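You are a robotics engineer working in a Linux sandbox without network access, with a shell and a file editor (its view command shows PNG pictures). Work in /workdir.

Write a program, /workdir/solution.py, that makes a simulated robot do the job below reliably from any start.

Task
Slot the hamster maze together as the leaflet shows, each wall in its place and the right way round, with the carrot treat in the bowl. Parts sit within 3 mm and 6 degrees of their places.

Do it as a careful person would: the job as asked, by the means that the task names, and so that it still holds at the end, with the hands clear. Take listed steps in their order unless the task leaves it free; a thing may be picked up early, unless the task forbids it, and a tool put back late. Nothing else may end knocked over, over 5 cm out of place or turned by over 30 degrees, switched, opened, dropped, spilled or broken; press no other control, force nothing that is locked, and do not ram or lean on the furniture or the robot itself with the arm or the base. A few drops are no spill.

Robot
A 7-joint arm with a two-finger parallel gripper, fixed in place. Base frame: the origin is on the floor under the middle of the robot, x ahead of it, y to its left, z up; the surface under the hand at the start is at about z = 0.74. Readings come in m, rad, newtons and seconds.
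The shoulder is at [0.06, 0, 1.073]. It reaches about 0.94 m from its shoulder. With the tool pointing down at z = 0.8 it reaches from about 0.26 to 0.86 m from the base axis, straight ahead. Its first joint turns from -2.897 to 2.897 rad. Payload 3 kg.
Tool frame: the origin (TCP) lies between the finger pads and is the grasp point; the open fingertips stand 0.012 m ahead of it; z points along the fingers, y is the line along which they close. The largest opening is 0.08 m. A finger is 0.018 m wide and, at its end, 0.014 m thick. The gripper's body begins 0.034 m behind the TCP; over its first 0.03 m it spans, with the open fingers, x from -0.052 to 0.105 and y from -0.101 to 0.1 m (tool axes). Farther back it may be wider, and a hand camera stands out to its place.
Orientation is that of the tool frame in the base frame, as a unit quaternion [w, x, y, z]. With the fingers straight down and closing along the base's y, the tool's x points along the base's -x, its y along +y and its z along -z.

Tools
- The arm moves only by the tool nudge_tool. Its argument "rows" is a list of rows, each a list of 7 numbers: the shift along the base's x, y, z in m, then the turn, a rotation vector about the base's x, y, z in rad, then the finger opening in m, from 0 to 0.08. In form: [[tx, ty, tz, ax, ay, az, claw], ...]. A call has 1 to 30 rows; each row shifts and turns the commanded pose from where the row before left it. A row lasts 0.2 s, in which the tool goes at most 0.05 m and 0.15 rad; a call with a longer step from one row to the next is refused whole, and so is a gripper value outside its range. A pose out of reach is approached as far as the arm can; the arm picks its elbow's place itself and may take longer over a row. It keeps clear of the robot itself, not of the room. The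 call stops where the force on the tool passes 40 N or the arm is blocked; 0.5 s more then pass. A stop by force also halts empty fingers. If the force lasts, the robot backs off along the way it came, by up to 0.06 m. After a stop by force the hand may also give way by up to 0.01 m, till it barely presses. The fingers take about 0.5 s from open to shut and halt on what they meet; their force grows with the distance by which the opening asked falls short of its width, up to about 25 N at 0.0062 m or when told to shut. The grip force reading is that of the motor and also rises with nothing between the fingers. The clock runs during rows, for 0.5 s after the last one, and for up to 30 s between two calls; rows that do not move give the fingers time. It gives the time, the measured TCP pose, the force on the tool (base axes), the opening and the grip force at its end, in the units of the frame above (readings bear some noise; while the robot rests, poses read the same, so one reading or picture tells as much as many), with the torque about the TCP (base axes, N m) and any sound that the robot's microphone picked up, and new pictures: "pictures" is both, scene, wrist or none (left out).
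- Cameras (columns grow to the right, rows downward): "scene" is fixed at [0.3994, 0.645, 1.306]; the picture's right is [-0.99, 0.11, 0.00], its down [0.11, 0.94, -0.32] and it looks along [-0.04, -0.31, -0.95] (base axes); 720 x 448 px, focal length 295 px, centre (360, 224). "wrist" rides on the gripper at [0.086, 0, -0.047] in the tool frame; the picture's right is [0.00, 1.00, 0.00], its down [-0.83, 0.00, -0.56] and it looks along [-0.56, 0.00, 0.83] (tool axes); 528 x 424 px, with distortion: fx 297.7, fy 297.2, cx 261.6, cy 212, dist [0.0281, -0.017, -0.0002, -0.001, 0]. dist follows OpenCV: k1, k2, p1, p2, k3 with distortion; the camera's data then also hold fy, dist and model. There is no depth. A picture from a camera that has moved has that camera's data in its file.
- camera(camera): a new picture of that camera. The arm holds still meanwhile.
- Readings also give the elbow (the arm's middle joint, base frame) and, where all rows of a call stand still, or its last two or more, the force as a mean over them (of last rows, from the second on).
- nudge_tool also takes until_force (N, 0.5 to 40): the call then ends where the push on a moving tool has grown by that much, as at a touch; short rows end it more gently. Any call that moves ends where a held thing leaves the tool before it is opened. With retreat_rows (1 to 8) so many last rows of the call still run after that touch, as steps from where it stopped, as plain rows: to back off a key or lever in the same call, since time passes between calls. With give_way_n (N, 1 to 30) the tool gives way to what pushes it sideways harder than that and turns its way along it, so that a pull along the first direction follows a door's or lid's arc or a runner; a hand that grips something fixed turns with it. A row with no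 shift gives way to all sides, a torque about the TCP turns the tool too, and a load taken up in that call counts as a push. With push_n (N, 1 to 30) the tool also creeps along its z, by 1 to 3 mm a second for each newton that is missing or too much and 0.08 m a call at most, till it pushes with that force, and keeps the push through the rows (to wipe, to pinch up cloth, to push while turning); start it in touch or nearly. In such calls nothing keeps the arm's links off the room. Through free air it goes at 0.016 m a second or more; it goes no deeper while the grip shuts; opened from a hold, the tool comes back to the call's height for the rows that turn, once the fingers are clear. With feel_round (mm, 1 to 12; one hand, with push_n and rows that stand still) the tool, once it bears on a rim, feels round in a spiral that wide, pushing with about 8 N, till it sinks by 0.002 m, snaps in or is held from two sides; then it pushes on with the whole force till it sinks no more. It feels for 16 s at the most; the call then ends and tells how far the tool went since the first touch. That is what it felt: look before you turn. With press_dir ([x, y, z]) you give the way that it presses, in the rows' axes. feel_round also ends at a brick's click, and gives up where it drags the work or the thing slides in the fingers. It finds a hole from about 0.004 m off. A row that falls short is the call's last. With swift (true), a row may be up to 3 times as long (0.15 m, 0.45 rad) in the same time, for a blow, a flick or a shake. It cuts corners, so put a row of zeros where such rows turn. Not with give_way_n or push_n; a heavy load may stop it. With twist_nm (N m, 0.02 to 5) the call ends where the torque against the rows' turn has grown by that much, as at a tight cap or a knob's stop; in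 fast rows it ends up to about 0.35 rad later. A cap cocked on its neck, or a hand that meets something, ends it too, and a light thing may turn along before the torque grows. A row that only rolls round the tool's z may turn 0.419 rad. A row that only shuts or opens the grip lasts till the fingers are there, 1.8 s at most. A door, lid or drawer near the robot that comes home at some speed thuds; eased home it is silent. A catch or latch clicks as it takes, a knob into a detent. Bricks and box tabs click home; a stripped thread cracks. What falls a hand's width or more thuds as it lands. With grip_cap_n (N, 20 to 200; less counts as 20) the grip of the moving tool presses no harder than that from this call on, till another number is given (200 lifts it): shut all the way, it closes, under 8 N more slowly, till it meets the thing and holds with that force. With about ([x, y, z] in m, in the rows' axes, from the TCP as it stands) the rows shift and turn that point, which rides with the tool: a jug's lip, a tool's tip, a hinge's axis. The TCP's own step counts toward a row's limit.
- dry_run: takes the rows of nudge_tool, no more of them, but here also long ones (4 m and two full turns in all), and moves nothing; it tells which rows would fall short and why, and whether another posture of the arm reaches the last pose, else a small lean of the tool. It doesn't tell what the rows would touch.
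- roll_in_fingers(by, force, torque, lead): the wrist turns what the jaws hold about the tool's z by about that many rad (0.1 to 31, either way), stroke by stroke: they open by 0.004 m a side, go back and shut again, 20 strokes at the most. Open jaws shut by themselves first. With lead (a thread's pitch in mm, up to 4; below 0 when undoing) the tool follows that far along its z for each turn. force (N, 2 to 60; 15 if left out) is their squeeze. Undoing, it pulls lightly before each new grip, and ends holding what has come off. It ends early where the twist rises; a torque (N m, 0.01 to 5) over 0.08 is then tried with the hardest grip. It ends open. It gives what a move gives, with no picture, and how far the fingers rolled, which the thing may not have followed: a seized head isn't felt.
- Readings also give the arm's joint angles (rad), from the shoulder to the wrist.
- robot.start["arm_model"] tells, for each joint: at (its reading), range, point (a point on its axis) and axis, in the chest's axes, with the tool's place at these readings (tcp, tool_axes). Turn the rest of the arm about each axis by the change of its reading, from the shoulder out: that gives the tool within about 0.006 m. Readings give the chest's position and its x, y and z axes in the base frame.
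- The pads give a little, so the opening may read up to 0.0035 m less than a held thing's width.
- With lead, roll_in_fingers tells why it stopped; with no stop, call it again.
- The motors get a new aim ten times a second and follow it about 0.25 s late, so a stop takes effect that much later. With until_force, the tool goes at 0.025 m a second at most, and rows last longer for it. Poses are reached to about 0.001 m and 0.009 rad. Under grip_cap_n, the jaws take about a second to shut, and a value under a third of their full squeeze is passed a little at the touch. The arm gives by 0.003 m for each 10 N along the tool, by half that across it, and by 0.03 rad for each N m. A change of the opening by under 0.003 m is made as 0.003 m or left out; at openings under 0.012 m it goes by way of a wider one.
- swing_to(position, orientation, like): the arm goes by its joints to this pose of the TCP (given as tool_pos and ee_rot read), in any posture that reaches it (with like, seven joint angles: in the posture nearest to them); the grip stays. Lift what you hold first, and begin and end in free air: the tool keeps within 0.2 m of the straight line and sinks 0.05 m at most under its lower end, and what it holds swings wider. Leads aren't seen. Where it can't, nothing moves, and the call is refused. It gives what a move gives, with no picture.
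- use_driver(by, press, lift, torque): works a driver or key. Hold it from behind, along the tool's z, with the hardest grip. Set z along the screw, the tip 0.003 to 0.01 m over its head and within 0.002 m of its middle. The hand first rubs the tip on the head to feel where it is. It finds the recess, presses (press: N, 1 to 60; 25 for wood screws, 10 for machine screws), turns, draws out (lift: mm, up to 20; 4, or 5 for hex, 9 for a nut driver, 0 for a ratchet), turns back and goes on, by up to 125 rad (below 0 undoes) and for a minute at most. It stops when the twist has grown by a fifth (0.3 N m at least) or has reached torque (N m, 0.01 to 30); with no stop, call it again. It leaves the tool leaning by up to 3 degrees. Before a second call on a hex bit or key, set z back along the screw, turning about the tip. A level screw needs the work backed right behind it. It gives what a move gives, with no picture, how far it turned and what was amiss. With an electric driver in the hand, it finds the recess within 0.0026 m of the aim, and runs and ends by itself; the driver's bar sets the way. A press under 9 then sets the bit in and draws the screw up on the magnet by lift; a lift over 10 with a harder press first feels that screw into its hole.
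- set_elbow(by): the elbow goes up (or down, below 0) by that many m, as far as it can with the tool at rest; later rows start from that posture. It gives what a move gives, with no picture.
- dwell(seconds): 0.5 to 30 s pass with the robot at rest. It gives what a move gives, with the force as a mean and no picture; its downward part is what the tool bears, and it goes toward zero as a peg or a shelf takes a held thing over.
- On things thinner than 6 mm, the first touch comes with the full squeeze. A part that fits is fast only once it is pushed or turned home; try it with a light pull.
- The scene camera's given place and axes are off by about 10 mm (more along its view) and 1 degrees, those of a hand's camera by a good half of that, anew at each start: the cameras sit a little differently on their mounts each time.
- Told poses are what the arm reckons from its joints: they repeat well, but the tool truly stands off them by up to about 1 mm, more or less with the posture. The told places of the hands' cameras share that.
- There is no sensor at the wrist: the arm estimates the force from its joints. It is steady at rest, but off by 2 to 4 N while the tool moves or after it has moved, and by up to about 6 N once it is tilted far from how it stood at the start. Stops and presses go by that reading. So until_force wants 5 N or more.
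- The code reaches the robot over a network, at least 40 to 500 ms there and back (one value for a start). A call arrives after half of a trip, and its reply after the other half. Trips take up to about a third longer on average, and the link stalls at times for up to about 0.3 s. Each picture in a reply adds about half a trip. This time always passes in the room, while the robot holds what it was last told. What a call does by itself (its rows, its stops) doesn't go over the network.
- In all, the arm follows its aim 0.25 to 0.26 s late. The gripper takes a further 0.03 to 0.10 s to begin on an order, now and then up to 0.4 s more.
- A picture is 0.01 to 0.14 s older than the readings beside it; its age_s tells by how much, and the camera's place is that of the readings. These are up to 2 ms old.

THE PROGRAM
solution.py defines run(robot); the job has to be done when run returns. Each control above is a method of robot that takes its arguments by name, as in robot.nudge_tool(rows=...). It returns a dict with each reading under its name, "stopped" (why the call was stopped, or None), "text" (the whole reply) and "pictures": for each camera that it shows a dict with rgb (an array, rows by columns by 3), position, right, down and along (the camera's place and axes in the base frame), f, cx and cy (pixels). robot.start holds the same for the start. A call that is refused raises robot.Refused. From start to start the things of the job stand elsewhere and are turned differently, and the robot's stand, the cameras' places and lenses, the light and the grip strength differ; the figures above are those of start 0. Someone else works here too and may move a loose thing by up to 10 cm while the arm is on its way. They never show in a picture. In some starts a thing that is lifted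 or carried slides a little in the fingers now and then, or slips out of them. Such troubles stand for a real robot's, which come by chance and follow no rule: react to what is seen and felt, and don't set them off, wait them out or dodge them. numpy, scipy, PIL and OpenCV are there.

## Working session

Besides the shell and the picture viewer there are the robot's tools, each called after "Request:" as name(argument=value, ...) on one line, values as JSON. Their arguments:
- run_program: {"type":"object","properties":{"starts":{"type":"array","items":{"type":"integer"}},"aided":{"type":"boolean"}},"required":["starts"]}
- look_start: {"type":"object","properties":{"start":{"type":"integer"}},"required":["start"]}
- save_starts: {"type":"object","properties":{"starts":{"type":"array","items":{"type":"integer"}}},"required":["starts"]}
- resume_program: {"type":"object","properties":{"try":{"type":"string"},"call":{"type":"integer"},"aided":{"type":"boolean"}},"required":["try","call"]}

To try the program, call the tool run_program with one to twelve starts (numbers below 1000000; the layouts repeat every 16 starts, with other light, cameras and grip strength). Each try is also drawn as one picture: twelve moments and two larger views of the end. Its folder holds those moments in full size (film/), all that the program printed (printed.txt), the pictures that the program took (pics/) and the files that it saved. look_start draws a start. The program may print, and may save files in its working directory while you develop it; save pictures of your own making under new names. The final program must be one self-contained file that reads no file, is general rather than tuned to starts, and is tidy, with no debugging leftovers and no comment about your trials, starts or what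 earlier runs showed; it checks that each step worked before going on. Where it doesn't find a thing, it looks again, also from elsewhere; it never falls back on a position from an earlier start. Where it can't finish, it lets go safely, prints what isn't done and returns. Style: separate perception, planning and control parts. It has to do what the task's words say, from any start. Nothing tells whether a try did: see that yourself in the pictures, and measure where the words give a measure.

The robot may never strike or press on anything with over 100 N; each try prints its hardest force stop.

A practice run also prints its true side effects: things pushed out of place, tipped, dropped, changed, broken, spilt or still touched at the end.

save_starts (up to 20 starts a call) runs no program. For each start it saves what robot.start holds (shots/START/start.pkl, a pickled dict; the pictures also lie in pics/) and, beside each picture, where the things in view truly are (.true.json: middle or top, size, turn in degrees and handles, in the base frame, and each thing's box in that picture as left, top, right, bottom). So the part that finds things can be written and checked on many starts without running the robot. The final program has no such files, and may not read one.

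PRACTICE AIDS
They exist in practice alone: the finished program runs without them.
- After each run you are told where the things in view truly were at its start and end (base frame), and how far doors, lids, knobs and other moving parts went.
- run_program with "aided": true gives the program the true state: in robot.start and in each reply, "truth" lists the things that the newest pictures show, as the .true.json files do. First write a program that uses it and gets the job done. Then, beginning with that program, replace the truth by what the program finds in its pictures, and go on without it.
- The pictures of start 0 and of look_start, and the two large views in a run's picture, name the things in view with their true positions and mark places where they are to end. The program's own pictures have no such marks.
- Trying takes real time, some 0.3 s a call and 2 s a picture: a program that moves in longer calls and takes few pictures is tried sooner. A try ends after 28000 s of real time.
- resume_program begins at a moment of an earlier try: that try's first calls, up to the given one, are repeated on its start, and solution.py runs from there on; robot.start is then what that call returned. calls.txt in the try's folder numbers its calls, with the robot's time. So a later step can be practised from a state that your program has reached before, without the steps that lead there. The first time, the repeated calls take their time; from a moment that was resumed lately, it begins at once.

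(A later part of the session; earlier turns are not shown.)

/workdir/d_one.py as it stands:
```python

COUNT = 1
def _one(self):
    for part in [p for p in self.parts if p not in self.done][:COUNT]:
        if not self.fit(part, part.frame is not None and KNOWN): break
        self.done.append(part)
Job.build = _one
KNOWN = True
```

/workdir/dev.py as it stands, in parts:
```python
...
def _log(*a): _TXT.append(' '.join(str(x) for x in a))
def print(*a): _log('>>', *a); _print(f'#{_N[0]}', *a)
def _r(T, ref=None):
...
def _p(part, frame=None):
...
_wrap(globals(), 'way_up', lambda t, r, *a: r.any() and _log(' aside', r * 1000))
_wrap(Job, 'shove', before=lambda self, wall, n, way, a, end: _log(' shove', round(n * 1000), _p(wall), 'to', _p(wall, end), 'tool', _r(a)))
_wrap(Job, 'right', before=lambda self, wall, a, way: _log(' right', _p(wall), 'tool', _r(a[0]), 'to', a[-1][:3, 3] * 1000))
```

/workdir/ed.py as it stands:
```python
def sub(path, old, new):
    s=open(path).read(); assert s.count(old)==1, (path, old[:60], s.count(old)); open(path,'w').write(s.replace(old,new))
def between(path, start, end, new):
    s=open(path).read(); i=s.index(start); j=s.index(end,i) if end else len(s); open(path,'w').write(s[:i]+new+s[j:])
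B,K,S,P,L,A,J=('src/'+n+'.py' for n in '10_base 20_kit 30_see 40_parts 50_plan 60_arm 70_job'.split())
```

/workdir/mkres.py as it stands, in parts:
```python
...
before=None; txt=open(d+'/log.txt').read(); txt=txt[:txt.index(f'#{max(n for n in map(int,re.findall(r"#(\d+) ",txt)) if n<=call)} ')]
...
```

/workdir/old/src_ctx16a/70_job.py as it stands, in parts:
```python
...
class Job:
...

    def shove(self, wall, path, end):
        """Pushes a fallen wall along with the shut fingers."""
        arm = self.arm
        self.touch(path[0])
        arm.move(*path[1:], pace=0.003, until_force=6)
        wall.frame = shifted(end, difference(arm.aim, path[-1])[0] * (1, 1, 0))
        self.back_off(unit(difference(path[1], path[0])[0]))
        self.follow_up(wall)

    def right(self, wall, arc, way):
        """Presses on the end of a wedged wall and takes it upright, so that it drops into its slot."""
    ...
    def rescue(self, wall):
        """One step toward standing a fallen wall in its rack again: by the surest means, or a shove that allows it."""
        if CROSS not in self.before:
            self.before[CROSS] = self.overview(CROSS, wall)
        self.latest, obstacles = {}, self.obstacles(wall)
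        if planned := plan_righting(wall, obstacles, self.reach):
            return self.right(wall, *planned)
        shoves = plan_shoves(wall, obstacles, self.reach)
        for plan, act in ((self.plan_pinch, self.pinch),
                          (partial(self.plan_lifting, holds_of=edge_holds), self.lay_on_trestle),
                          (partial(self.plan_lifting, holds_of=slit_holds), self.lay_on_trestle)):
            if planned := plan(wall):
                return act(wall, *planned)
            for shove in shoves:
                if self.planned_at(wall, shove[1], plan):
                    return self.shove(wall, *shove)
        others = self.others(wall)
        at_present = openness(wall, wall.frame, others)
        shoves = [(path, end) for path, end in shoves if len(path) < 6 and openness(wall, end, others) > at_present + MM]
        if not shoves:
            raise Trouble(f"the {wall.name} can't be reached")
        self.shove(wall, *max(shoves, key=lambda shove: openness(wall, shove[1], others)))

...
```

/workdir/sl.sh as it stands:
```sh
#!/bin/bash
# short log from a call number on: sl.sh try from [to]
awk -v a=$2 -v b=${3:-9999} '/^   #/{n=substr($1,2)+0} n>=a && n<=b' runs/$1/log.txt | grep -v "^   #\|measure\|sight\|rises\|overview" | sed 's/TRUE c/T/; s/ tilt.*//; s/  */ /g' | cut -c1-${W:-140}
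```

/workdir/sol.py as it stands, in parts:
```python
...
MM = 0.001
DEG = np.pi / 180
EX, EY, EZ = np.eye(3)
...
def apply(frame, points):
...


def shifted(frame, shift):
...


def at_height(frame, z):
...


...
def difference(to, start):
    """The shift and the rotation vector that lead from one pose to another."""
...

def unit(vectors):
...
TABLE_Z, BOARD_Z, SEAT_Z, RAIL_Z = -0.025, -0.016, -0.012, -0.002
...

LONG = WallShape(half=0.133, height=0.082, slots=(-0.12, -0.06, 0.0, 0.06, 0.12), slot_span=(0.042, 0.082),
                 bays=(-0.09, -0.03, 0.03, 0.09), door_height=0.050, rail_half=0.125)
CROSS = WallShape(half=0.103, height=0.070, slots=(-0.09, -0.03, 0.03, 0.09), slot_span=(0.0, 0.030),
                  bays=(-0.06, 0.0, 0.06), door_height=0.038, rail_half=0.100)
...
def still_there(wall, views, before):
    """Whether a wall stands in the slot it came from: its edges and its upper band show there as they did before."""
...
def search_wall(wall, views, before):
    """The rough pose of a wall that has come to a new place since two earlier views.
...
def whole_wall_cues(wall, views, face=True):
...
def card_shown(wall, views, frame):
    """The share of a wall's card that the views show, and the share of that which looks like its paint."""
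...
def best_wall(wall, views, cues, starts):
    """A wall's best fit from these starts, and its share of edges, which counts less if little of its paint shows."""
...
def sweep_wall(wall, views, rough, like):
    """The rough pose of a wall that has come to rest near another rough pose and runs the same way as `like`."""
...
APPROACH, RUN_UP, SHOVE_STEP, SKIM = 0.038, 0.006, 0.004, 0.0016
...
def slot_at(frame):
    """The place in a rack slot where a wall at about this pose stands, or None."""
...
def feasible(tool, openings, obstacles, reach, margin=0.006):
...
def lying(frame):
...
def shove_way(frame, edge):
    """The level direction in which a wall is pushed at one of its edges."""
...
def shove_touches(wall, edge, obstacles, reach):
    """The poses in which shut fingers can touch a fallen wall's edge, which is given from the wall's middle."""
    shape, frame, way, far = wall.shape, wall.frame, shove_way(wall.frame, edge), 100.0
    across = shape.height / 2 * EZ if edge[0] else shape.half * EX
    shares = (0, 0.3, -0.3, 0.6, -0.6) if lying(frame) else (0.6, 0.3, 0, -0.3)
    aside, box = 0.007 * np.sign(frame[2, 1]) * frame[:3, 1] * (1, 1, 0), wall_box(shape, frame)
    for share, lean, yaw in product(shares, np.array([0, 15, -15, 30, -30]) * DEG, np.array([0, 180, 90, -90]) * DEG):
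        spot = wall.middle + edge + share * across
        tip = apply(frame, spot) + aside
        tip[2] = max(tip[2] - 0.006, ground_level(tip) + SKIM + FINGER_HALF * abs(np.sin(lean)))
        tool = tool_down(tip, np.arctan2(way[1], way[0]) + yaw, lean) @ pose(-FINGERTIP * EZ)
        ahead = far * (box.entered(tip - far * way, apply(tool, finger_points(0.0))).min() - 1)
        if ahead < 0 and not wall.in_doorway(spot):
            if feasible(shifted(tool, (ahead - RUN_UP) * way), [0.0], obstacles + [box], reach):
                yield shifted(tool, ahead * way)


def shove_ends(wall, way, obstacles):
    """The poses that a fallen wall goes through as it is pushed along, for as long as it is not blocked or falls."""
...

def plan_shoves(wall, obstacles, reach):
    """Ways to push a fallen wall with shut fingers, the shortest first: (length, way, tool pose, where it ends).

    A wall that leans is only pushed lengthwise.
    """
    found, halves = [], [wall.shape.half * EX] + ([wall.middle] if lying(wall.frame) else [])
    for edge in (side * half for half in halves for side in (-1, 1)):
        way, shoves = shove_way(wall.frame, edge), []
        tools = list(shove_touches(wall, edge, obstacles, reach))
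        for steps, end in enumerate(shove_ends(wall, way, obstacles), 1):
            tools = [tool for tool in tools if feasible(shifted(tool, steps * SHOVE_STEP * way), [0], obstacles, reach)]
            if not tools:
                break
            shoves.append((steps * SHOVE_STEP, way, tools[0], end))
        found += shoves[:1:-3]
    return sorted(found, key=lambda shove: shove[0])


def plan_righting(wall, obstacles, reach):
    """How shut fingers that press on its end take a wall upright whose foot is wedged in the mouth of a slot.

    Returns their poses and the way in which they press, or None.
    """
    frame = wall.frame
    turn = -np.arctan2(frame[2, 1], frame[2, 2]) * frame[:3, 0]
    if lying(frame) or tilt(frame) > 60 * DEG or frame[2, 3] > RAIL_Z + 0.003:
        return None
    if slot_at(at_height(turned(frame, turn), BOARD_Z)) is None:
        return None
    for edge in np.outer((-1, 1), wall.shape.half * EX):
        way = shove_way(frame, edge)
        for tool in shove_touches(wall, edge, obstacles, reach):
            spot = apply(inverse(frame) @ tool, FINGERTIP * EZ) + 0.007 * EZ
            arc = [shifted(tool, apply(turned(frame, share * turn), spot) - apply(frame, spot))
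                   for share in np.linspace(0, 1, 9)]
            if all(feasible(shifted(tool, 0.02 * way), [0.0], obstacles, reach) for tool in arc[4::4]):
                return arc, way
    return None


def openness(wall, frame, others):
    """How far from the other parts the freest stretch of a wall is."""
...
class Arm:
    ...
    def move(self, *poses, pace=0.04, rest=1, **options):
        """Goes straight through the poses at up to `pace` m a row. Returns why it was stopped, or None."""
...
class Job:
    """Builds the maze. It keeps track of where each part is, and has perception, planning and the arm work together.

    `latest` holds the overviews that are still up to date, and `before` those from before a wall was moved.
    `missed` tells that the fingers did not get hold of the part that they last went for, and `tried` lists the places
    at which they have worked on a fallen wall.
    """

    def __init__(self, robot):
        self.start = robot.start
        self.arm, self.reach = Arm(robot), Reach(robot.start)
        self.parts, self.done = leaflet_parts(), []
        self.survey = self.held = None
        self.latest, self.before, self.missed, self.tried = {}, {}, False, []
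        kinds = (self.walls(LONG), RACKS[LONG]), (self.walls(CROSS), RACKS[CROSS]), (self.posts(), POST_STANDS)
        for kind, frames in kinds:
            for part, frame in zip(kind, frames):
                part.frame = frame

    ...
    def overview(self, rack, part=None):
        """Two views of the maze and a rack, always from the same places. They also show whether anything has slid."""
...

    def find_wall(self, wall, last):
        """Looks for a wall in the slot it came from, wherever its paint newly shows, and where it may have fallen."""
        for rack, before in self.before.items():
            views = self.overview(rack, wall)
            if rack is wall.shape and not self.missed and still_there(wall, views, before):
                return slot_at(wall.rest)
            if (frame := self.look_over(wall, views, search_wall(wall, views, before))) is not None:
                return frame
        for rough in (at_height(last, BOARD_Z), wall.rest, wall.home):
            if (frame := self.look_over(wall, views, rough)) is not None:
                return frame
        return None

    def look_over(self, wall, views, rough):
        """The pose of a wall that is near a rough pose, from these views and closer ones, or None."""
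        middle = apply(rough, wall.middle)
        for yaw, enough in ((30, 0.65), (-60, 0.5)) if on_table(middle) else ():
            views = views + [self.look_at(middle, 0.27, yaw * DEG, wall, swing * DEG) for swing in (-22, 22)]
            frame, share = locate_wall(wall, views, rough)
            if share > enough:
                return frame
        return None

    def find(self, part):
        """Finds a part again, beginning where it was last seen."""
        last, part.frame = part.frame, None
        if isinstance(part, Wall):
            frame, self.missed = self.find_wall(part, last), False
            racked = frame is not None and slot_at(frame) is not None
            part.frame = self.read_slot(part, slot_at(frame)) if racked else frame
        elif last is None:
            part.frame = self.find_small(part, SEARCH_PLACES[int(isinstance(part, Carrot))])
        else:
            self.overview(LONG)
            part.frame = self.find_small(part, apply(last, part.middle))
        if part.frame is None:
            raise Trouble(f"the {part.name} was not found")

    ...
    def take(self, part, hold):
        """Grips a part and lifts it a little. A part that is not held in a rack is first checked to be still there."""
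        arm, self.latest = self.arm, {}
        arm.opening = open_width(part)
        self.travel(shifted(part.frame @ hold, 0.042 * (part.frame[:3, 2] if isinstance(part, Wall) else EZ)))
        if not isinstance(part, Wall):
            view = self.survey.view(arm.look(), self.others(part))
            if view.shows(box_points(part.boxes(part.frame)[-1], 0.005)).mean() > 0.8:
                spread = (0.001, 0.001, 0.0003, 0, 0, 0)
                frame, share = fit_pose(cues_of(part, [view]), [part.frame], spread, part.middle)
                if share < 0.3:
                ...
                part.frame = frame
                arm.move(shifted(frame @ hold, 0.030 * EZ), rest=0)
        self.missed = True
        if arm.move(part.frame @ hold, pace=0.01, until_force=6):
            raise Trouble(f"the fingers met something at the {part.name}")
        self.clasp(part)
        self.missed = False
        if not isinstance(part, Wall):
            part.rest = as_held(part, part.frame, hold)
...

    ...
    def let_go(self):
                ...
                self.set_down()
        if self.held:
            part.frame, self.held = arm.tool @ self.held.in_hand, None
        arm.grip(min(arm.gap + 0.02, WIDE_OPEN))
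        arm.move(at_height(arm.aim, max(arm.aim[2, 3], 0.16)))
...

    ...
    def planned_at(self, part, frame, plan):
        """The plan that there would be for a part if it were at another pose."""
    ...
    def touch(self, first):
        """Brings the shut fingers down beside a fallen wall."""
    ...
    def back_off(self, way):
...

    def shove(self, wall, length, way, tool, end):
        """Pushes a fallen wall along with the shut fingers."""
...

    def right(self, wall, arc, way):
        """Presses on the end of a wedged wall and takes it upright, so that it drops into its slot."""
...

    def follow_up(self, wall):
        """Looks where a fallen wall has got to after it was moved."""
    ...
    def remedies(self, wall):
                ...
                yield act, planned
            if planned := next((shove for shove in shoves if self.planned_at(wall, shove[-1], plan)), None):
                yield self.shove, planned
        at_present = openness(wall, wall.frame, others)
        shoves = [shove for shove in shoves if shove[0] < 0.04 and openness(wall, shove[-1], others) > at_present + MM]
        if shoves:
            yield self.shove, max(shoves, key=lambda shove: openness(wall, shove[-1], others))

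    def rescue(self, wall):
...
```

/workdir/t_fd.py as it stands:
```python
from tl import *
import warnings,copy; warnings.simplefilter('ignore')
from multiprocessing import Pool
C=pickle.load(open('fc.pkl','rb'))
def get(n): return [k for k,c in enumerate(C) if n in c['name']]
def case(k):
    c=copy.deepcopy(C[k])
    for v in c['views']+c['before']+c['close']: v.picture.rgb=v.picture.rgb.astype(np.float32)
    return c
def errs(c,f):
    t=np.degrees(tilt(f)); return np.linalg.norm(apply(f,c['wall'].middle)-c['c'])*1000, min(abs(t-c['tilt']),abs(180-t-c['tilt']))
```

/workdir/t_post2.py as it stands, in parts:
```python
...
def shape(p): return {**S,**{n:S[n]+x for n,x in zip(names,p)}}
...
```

View /workdir/v/a.png

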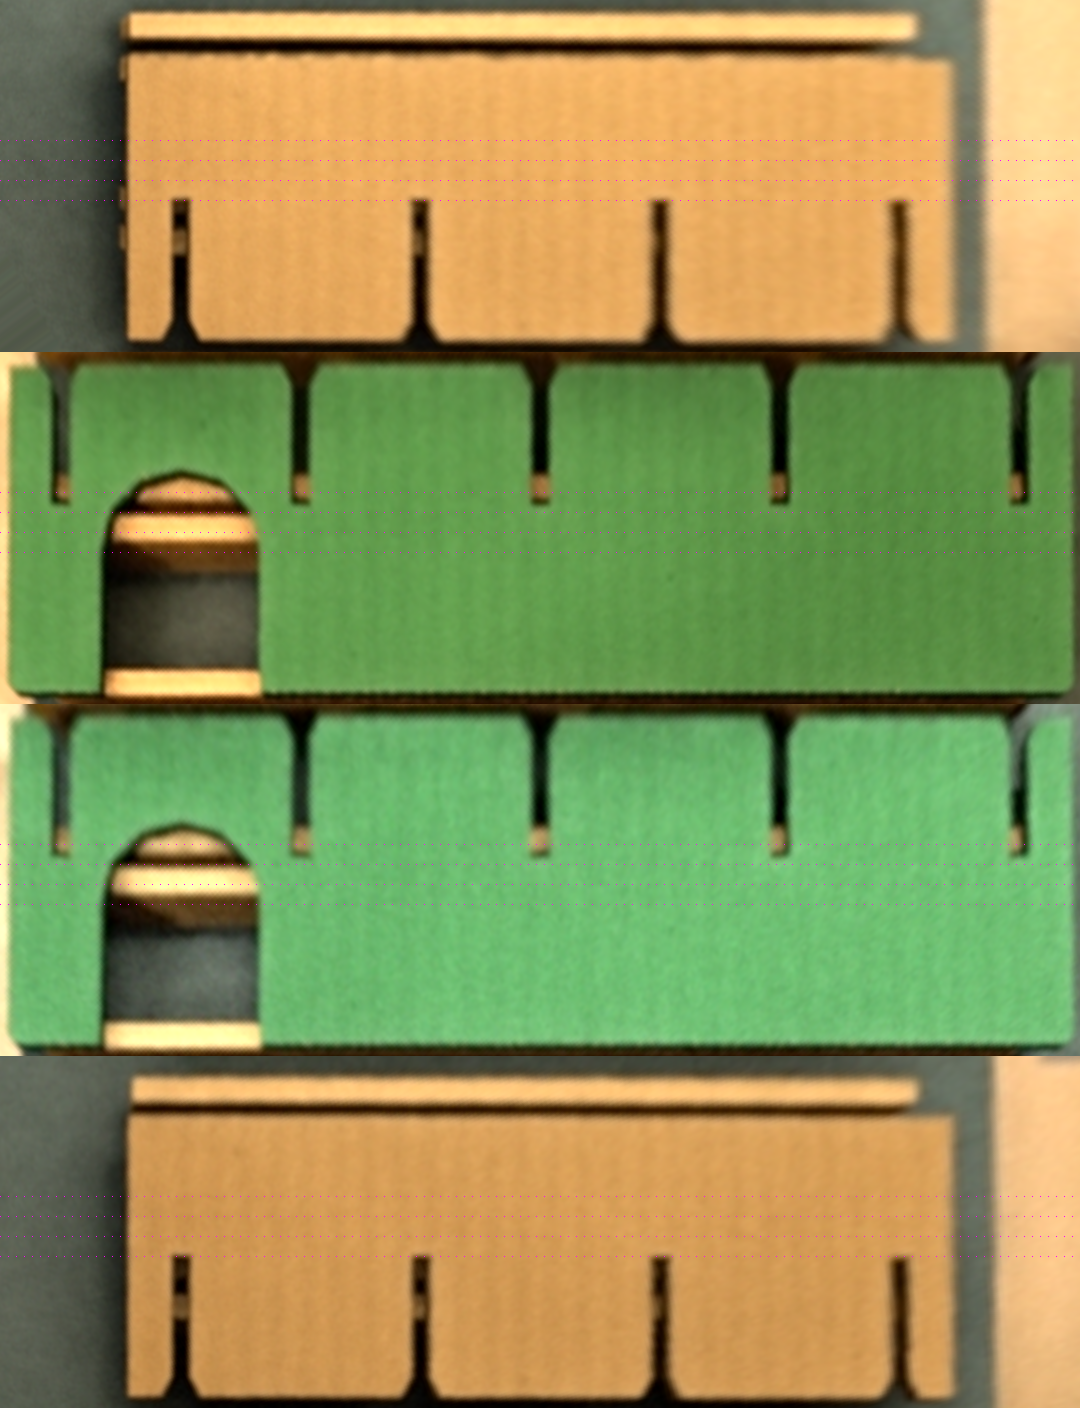

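```bash
cd /workdir && python - <<'E'
from ed import *
sub(K,"slot_span=(0.042, 0.082)","slot_span=(0.047, 0.082)")
sub(K,"slot_span=(0.0, 0.030)","slot_span=(0.0, 0.035)")
between(L,'def plan_shoves(','def plan_righting','''def plan_shoves(wall, obstacles, reach):
    """Ways to push a fallen wall with shut fingers, the shortest first: (the tool's poses, where the wall ends).

    A wall that leans is only pushed lengthwise. Where the pushed edge goes up a step, the fingers climb with it.
    """
    found, halves = [], [wall.shape.half * EX] + ([wall.middle] if lying(wall.frame) else [])
    for edge in (side * half for half in halves for side in (-1, 1)):
        way, shoves = shove_way(wall.frame, edge), []
        tools, shifts = list(shove_touches(wall, edge, obstacles, reach)), [-RUN_UP * way, 0 * way]
        for end in shove_ends(wall, way, obstacles):
            rise = (apply(end, wall.middle + edge) - apply(wall.frame, wall.middle + edge) - shifts[-1])[2]
            shifts.append(shifts[-1] + SHOVE_STEP * way + np.clip(rise, 0, SHOVE_STEP / 2) * EZ)
            tools = [tool for tool in tools if feasible(shifted(tool, shifts[-1]), [0.0], obstacles, reach)]
            if not tools:
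                break
            shoves.append(([shifted(tools[0], shift) for shift in shifts], end))
        found += shoves[:1:-3]
    return sorted(found, key=lambda shove: len(shove[0]))


''')
sub(L,'''    shares = (0, 0.3, -0.3, 0.6, -0.6) if lying(frame) else (0.6, 0.3, 0, -0.3)
''','''    shares = (0, 0.3, -0.3, 0.6, -0.6) if lying(frame) else (0.6, 0.3, 0, -0.3)
    yaws = np.array([90, -90, 0, 180] if lying(frame) else [0, 180, 90, -90]) * DEG
''')
sub(L,"np.array([0, 15, -15, 30, -30]) * DEG, np.array([0, 180, 90, -90]) * DEG):","np.array([0, 15, -15, 30, -30]) * DEG, yaws):")
between(J,'    def shove(self','    def right(self','''    def shove(self, wall, path, end):
        """Pushes a fallen wall along with the shut fingers."""
        arm = self.arm
        self.touch(path[0])
        arm.move(*path[1:], pace=0.004, until_force=6)
        wall.frame = shifted(end, difference(arm.aim, path[-1])[0] * (1, 1, 0))
        self.back_off(unit(difference(path[1], path[0])[0]))
        self.follow_up(wall)

''')
sub(J,"self.planned_at(wall, shove[-1], plan)","self.planned_at(wall, shove[1], plan)")
sub(J,'''        at_present = openness(wall, wall.frame, others)
        shoves = [shove for shove in shoves if shove[0] < 0.04 and openness(wall, shove[-1], others) > at_present + MM]
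        if shoves:
            yield self.shove, max(shoves, key=lambda shove: openness(wall, shove[-1], others))
''','''        least = openness(wall, wall.frame, others) + MM
        if shoves := [(path, end) for path, end in shoves if len(path) < 12 and openness(wall, end, others) > least]:
            yield self.shove, max(shoves, key=lambda shove: openness(wall, shove[1], others))
''')
between(J,'    def find_wall(self, wall, last):','    def look_over','''    def find_wall(self, wall, last):
        """Looks for a wall where it was left, wherever its paint newly shows, and where else it may have fallen.

        A wall that slips out of the fingers as it is lifted usually drops back into its slot.
        """
        overviews = {rack: self.overview(rack, wall) for rack in self.before}
        views = overviews[wall.shape]
        if self.dropped and still_there(wall, views, self.before[wall.shape]):
            return slot_at(wall.rest)
        leads = [] if self.dropped else [last]
        leads += [search_wall(wall, overviews[rack], before) for rack, before in self.before.items()]
        for rough in leads + [at_height(last, BOARD_Z), wall.rest, wall.home]:
            if (frame := self.look_over(wall, views, rough)) is not None:
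                return frame
        return None

''')
sub(J,"frame, self.missed = self.find_wall(part, last), False","frame, self.dropped = self.find_wall(part, last), False")
sub(J,"        self.missed = True\n","")
sub(J,"        self.missed = False\n","")
sub(J,"self.latest, self.before, self.missed, self.tried = {}, {}, False, []","self.latest, self.before, self.dropped, self.tried = {}, {}, False, []")
sub(J,'''    `missed` tells that the fingers did not get hold of the part that they last went for, and `tried` lists the places
    at which they have worked on a fallen wall.
''','''    `dropped` tells that the part in work has fallen from the fingers, and `tried` lists the places at which they have
    worked on it since.
''')
sub(J,'''        if self.held:
            part.frame, self.held = arm.tool @ self.held.in_hand, None
''','''        self.dropped = self.held is not None
        if self.dropped:
            part.frame, self.held = arm.tool @ self.held.in_hand, None
''')
sub('dev.py',"""before=lambda self, wall, n, way, a, end: _log(' shove', round(n * 1000), _p(wall), 'to', _p(wall, end), 'tool', _r(a)))""","""before=lambda self, wall, a, end: _log(' shove', _p(wall), 'to', _p(wall, end), 'tool', _r(a[0]), a[-1][:3, 3] * 1000))""")
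E
python mkres.py 060_start11 617 d_one.py; python lint.py 120
cat > t_h4.py <<'E'
from t_fd import *
c=case(get('060_14 brown')[0]); w=c['wall']; w.shape=CROSS; V=(c['views']+c['close'])[:4]
T=shifted(w.home,(c['c'][0]-w.home[0,3],0,.0345)); cues=whole_wall_cues(w,V)
f,s=best_wall(w,V,cues,[T]); print(errs(c,f),s,card_shown(w,V,f),[card_shown(w,[v],f) for v in V])
rough=search_wall(w,c['views'],c['before']); f=sweep_wall(w,V,rough,w.rest); print(errs(c,f),best_wall(w,V,cues,[f])[1])
E
OMP_NUM_THREADS=1 python t_h4.py
```

```text
before [185, 186]
060_start11 [1, 1, 1, 1, 1, 1, 1, 1, 1, 1, 0, 0, 0]
unused run
local likeliest {'row'}
local measure {'view'}
long []
(np.float64(4.994187849099956), np.float64(1.2218779305684433)) 0.5118946527580603 (0.8944444444444445, np.float64(0.8769409651569208)) [(0.7888888888888889, np.float64(0.8169019540506175)), (0.9444444444444444, np.float64(0.8473930444247952)), (0.9111111111111111, np.float64(0.994978969707748)), (0.9333333333333333, np.float64(0.8423603303665681))]
(np.float64(50.4741174821073), np.float64(89.18678584701883)) 0.45030887455102386
```

Request:
resume_program(try="060_start11", call=617, aided=true)

```text
start 11: the program ran to its end; ended at 2308 s after 242 calls; force stops 0; side effects: none; picture: runs/062_start11/film.png
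truly, at the start (base frame, m): green long wall middle [0.317, 0.566, 0.79], turned -45.0 degrees; yellow long wall middle [0.388, 0.637, 0.79], turned -45.0 degrees; blue long wall middle [0.282, 0.531, 0.79], turned -45.0 degrees; brown long wall middle [0.353, 0.602, 0.79], turned -45.0 degrees; brown cross wall middle [0.698, 0.193, 0.784], turned -45.0 degrees; red cross wall middle [0.762, 0.129, 0.784], turned -45.0 degrees; white cross wall middle [0.666, 0.225, 0.784], turned -45.0 degrees; pink cross wall middle [0.73, 0.161, 0.784], turned -45.0 degrees; brown cross wall middle [0.793, 0.098, 0.784], turned -45.0 degrees; green marker post middle [0.192, 0.522, 0.809], turned -45.0 degrees; red marker post middle [0.235, 0.479, 0.809], turned -45.0 degrees; treat bowl middle [0.256, 0.433, 0.762], turned -34.0 degrees; carrot treat middle [0.477, 0.153, 0.756], turned -30.0 degrees
truly, at the end (base frame, m): green long wall middle [0.467, 0.289, 0.794], turned -45.0 degrees; yellow long wall middle [0.509, 0.331, 0.794], turned -45.0 degrees; blue long wall middle [0.552, 0.374, 0.794], turned -45.0 degrees; brown long wall middle [0.594, 0.416, 0.794], turned -45.0 degrees; brown cross wall middle [0.447, 0.438, 0.8], turned -45.0 degrees; red cross wall middle [0.489, 0.395, 0.8], turned -45.0 degrees; white cross wall middle [0.531, 0.353, 0.8], turned -45.0 degrees; pink cross wall middle [0.573, 0.31, 0.8], turned -45.0 degrees; brown cross wall middle [0.827, 0.079, 0.754], turned 135.0 degrees; green marker post middle [0.191, 0.522, 0.809], turned -45.0 degrees; red marker post middle [0.234, 0.48, 0.809], turned -45.0 degrees; treat bowl middle [0.552, 0.246, 0.766], turned -140.0 degrees; carrot treat middle [0.553, 0.246, 0.765], turned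 -46.0 degrees; blue t-shirt middle [1.074, 0.244, 0.775], its own corners (two of the hem, then the upper outer ends) [[1.024, 0.184, 0.745], [1.069, 0.242, 0.745], [1.182, 0.209, 0.745], [0.983, 0.259, 0.745]], the middle of its top edge [1.152, 0.287, 0.749], 20% lying open; laundry basket middle [1.082, 0.233, 0.78], turned -45.0 degrees; maze floor middle [0.523, 0.345, 0.757], turned -45.0 degrees
#666 brown cross wall: the brown cross wall is not in the fingers
#859 Not in place: brown cross wall, red post, green post.
calls [242] pics 75 real 1895
```

```bash
cd /workdir; cp old/solution_plain_052.py solution.py; grep -v "in slot\|search\|overview" runs/062_start11/log.txt | grep -A4 "^ shove" | head -16 | sed 's/q3.*w[-0-9.,]*//; s/  */ /g' | cut -c1-180; echo ...; W=190 ./sl.sh 062_start11 640 | grep -v "in slot\|search\|locate" | head -20
```

```text
 shove c[401.6 15.1 -10.3] yaw 89.9 roll 110.3 pitch -0.1 to c[365.6 15.1 -0. ] yaw 89.9 roll 90.0 pitch 0.0 tool [449.1 15.1 -11.4] [ 0.1 180. 0. ] [407.1 15.1 -2.5]
 #623 nudge t1308 at[449.2 15.5 28.1] off[ 0.1 0.5 -0.5] [0. 0.3 0.1] F[-0.1 -0.8 -0.9] gap 0.0 
 #624 nudge t1310 at[449.5 15.4 -12.1] off[ 0.4 0.3 -0.7] [0. 0.3 0.1] F[ 1.1 0. -0.5] gap 0.0 
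 #625 nudge t1316 at[409.8 15. -0.4] off[ 2.7 -0.1 2.1] [0.2 0. 0.1] F[ 4.2 -0.2 1.1] gap 0.0 
 #626 nudge t1318 at[412. 15. 37.1] off[ 0.9 -0.1 -0.4] [0.1 0.1 0.1] F[ 0.9 -0.4 -1.1] gap 0.0 
--
 shove c[387. 15. -6.9] yaw -90.1 roll -116.9 pitch 0.1 to c[367. 15. -0.] yaw -90.1 roll -90.0 pitch 0.0 tool [432.4 -46.8 -9.5] [-178.5 0. 23.5] [406.4 -46.8 -1.4]
 #635 nudge t1365 at[432.7 -46.8 29.3] off[ 0.4 0. -1.2] [-0.2 0.1 -0.1] F[ 0.4 -1. -1.1] gap 0.0 
 #636 nudge t1367 at[432.2 -47.1 -10.3] off[-0.1 -0.3 -0.8] [-0.2 0.1 -0.1] F[ 0.5 -0.2 -0.5] gap 0.0 
 #637 nudge t1371 at[415.5 -47.1 -5.7] off[ 9.2 -0.3 -4.3] [-0.1 -0.1 0.3] F[ 2.9 -0.4 0.7] gap 0.0 TOUCH
 #638 nudge t1373 at[418.6 -46.8 32.8] off[-1. 0.3 -1.5] [-0. 0. -0.] F[ 1. -0.7 -1.5] gap 0.0 
--
 shove c[387. 14.9 -6.8] yaw -90.0 roll -117.0 pitch 0.1 to c[367. 14.9 -0. ] yaw -90.0 roll -90.0 pitch -0.0 tool [432.4 -46.9 -9.5] [178.5 0. -23.5] [406.4 -46.9 -1.4]
 #648 nudge t1421 at[432.4 -46.6 30.3] off[-0.1 0.3 -0.2] [ 0.4 0.3 -0.1] F[ 0.6 -0.3 -1.2] gap 0.0 
 #649 nudge t1423 at[432.4 -46. -10. ] off[-0.1 0.9 -0.5] [ 0.4 0.3 -0.1] F[ 0.4 0.6 -0.9] gap 0.0 
 #650 nudge t1428 at[408. -47. -0.7] off[ 1.5 -0.1 0.7] [0.3 0.2 0.1] F[ 4.4 -0.6 1.4] gap 0.0 
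...
 shove c[387. 14.9 -6.8] yaw -90.0 roll -117.0 pitch 0.1 to c[367. 14.9 -0. ] yaw -90.0 roll -90.0 pitch -0.0 tool [432.4 -46.9 -9.5] [178.5 0. -23.5] [406.4 -46.9 -1.4]
 trestle [377.7 -84.7 7.6] [-157.8 6.2 38.1] hold[-99.7 9.2 20. ] width 11
>> brown cross wall: the brown cross wall is not in the fingers
 found pic18 c[388.8 32.7 -7.5] yaw -90.1 roll -115.9 pitch 0.1 T[389.2 31.5 -8. ] yaw 180
 shove c[388.8 32.7 -7.5] yaw -90.1 roll -115.9 pitch 0.1 to c[368.8 32.7 -0. ] yaw -90.1 roll -90.0 pitch 0.0 tool [434.1 -29.2 -9.5] [-178.5 0.1 23.5] [408.1 -29.1 -2.2]
 shove c[387.2 31.2 -6.9] yaw -90.1 roll -116.9 pitch 0.1 to c[367.2 31.2 -0. ] yaw -90.1 roll -90.0 pitch -0.0 tool [432.6 -30.6 -9.5] [-178.5 0. 23.5] [406.6 -30.6 -1.5]
 shove c[387.1 30.5 -7. ] yaw 89.9 roll 116.9 pitch -0.1 to c[355.1 30.5 -0. ] yaw 89.9 roll 90.0 pitch 0.0 tool [432.3 -31.4 -9.5] [-178.5 0.1 23.5] [394.3 -31.3 4.7]
 shove c[387.1 30.1 -6.9] yaw -90.1 roll -117.0 pitch 0.1 to c[355.1 30.2 -0. ] yaw -90.1 roll -90.0 pitch -0.0 tool [432.4 -31.7 -9.5] [-178.5 0.1 23.5] [394.4 -31.7 4.6]
 shove c[387.1 29.4 -6.9] yaw 89.9 roll 116.9 pitch -0.1 to c[423.1 29.4 -17.8] yaw 89.9 roll 98.8 pitch -0.0 tool [340.3 29.4 15. ] [180. -0. 0.] [382.3 29.4 15. ]
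 shove c[401.8 28.7 -10.5] yaw 89.9 roll 110.2 pitch -0.1 to c[365.8 28.7 -0. ] yaw 89.9 roll 90.0 pitch 0.0 tool [445.9 28.6 -9.5] [ 0.1 165. -0. ] [403.9 28.7 -0.3]
 shove c[387. 28.7 -6.8] yaw 89.9 roll 116.9 pitch -0.1 to c[403. 28.7 -11.5] yaw 89.9 roll 109.8 pitch -0.0 tool [340.2 28.7 15. ] [180. -0.1 0. ] [362.2 28.7 15. ]
 shove c[402.4 29. -10.7] yaw -90.1 roll -110.1 pitch 0.1 to c[370.4 29. -0. ] yaw -90.1 roll -90.0 pitch 0.0 tool [446.6 28.9 -9.5] [ 0.1 165. -0. ] [408.6 29. -2.8]
 shove c[387. 29.2 -6.8] yaw 89.9 roll 116.9 pitch -0.1 to c[367. 29.2 -0. ] yaw 89.9 roll 90.0 pitch -0.0 tool [432.4 -32.6 -9.5] [-178.5 0. 23.5] [406.4 -32.6 -0.9]
 shove c[387. 28.4 -6.9] yaw 89.9 roll 116.9 pitch -0.1 to c[367. 28.4 -0. ] yaw 89.9 roll 90.0 pitch 0.0 tool [432.5 -33.5 -9.5] [-178.5 0.1 23.5] [406.5 -33.4 -1.4]
 shove c[386.9 28.1 -6.8] yaw 89.9 roll 116.9 pitch -0.1 to c[354.9 28.2 -0. ] yaw 89.9 roll 90.0 pitch -0.0 tool [432.6 -33.7 -9.5] [-178.5 0. 23.5] [394.6 -33.7 5. ]
 shove c[387. 27.5 -6.8] yaw 89.9 roll 116.9 pitch -0.1 to c[355. 27.5 -0. ] yaw 89.9 roll 90.0 pitch -0.0 tool [432.6 -34.4 -9.5] [-178.5 0. 23.5] [394.6 -34.4 5.1]
 shove c[387. 27.2 -6.7] yaw -90.1 roll -116.9 pitch 0.0 to c[355. 27.2 -0. ] yaw -90.1 roll -90.0 pitch -0.0 tool [432.7 -34.7 -9.5] [-178.5 0.1 23.5] [394.7 -34.6 5.1]
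 shove c[387.1 28. -6.9] yaw -90.1 roll -116.8 pitch 0.1 to c[423.1 27.9 -17.8] yaw -90.1 roll -98.8 pitch -0.0 tool [340.3 28. 14.9] [180. -0. 0.] [382.3 27.9 14.9]
>> Not in place: brown cross wall, red post, green post.
```

```bash
cd /workdir && ls && wc -l src/*.py && cmp solution.py old/solution_plain_052.py && echo same
```

```text
build.sh
chk.py
cov1.txt
d1.py
d2.py
d_drag.py
d_one.py
d_pry.py
d_w.py
d_x.py
dc.py
dev.py
dev_drop.py
dev_look.py
dev_slip.py
dev_wall.py
e.py
ed.py
fc.pkl
fc_55_59.pkl
fg6.pkl
fj.pkl
fj.txt
fj2.txt
fj3.txt
fw.pkl
geo.py
last.py
lay.pkl
lg.sh
lint.py
lq.sh
lw.pkl
mkres.py
mont.py
old
old_sol.py
pics
runs
shots
sl.sh
sol.py
solution.py
src
start0
t_all.py
t_b.py
t_bowl.py
t_bowl2.py
t_c.py
t_car.py
t_car2.py
t_cf2.py
t_conf.py
t_cov.py
t_fc.py
t_fd.py
t_fe.py
t_ff.py
t_fg.py
t_fg2.py
t_fg3.py
t_fg4.py
t_fg5.py
t_fg6.py
t_fg7.py
t_fh.py
t_fi.py
t_fj.py
t_fw.py
t_fw2.py
t_fw3.py
t_fw4.py
t_fw5.py
t_fw6.py
t_gx.py
t_h1.py
t_h2.py
t_h3.py
t_h4.py
t_held.py
t_lay.py
t_lean.py
t_lw.py
t_mv.py
t_obj.py
t_ov.py
t_p.py
t_plan.py
t_post.py
t_post2.py
t_post3.py
t_pry.py
t_q6.py
t_rail.py
t_reach.py
t_rs.py
t_rs2.py
t_rs3.py
t_rs4.py
t_rs5.py
t_rs6.py
t_sl.py
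t_sl2.py
t_slide.py
t_slot.py
t_surv.py
t_tr.py
t_track.py
t_true.py
t_x.py
t_y.py
tl.py
v
xlib.py
xsetup.py
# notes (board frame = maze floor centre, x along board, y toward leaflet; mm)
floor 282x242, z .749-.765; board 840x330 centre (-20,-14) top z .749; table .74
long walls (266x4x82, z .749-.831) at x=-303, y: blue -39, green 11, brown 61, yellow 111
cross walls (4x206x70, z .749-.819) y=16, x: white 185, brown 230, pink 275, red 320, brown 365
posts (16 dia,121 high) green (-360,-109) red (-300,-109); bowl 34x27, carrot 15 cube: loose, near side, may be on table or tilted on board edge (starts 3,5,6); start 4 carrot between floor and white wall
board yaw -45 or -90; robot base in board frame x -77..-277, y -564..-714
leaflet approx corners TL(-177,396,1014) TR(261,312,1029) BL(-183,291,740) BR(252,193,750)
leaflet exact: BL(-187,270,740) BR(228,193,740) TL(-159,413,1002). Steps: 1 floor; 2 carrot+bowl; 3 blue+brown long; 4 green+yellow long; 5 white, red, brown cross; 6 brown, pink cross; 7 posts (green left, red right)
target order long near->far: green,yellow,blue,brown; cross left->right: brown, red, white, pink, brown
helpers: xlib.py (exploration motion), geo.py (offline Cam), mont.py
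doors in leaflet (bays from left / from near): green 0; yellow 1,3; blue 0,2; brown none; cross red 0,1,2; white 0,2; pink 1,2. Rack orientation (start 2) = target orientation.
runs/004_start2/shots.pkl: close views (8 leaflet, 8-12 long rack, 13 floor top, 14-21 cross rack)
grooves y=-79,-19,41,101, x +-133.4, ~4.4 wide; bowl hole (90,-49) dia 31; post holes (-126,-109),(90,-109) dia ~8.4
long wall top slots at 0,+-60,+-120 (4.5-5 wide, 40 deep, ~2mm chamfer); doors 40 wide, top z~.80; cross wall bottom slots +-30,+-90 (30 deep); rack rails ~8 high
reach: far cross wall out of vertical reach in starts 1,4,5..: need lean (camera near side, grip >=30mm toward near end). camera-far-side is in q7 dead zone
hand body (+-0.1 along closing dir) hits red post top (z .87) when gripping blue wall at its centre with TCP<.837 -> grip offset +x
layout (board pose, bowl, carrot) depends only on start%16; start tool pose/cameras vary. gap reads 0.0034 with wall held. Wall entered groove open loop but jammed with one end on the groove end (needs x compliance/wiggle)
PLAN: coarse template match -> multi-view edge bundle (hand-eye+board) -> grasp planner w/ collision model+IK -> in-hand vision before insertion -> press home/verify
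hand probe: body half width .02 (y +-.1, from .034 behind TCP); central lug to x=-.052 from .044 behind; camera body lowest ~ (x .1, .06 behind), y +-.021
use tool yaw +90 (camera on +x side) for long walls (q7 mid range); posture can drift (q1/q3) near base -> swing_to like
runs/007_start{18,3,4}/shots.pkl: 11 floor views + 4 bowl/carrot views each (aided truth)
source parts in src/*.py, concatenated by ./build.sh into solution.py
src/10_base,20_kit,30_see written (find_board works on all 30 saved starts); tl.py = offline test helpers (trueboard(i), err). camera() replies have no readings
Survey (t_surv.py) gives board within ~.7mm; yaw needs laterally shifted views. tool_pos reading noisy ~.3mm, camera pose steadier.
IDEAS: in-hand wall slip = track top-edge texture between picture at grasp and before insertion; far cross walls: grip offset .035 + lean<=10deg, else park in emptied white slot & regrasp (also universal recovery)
src/50_plan,60_arm written; xsetup.py = experiment helpers. run 008 (start 15): all 4 long walls + white cross wall went in with vision alignment, low force
groove lateral tolerance ~+-.7mm (rests on top otherwise), x +-2..3; no friction fit; walls pivot in fingers at ~.2Nm; jam = one end on floor top (pressing doesn't help, shift toward low end). Long walls lean up to 2deg after release, cross wall chamfers cope. Vertical stiffness ~2N/mm. joint stick-slip +-.7mm/.25deg so alignment loop limit-cycles
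dry_run reply text: 'every row is in reach' / 'would fall short: ...'
   110 src/10_base.py
   175 src/20_kit.py
   389 src/30_see.py
   592 src/40_parts.py
   581 src/50_plan.py
   106 src/60_arm.py
   731 src/70_job.py
  2684 total
same
```

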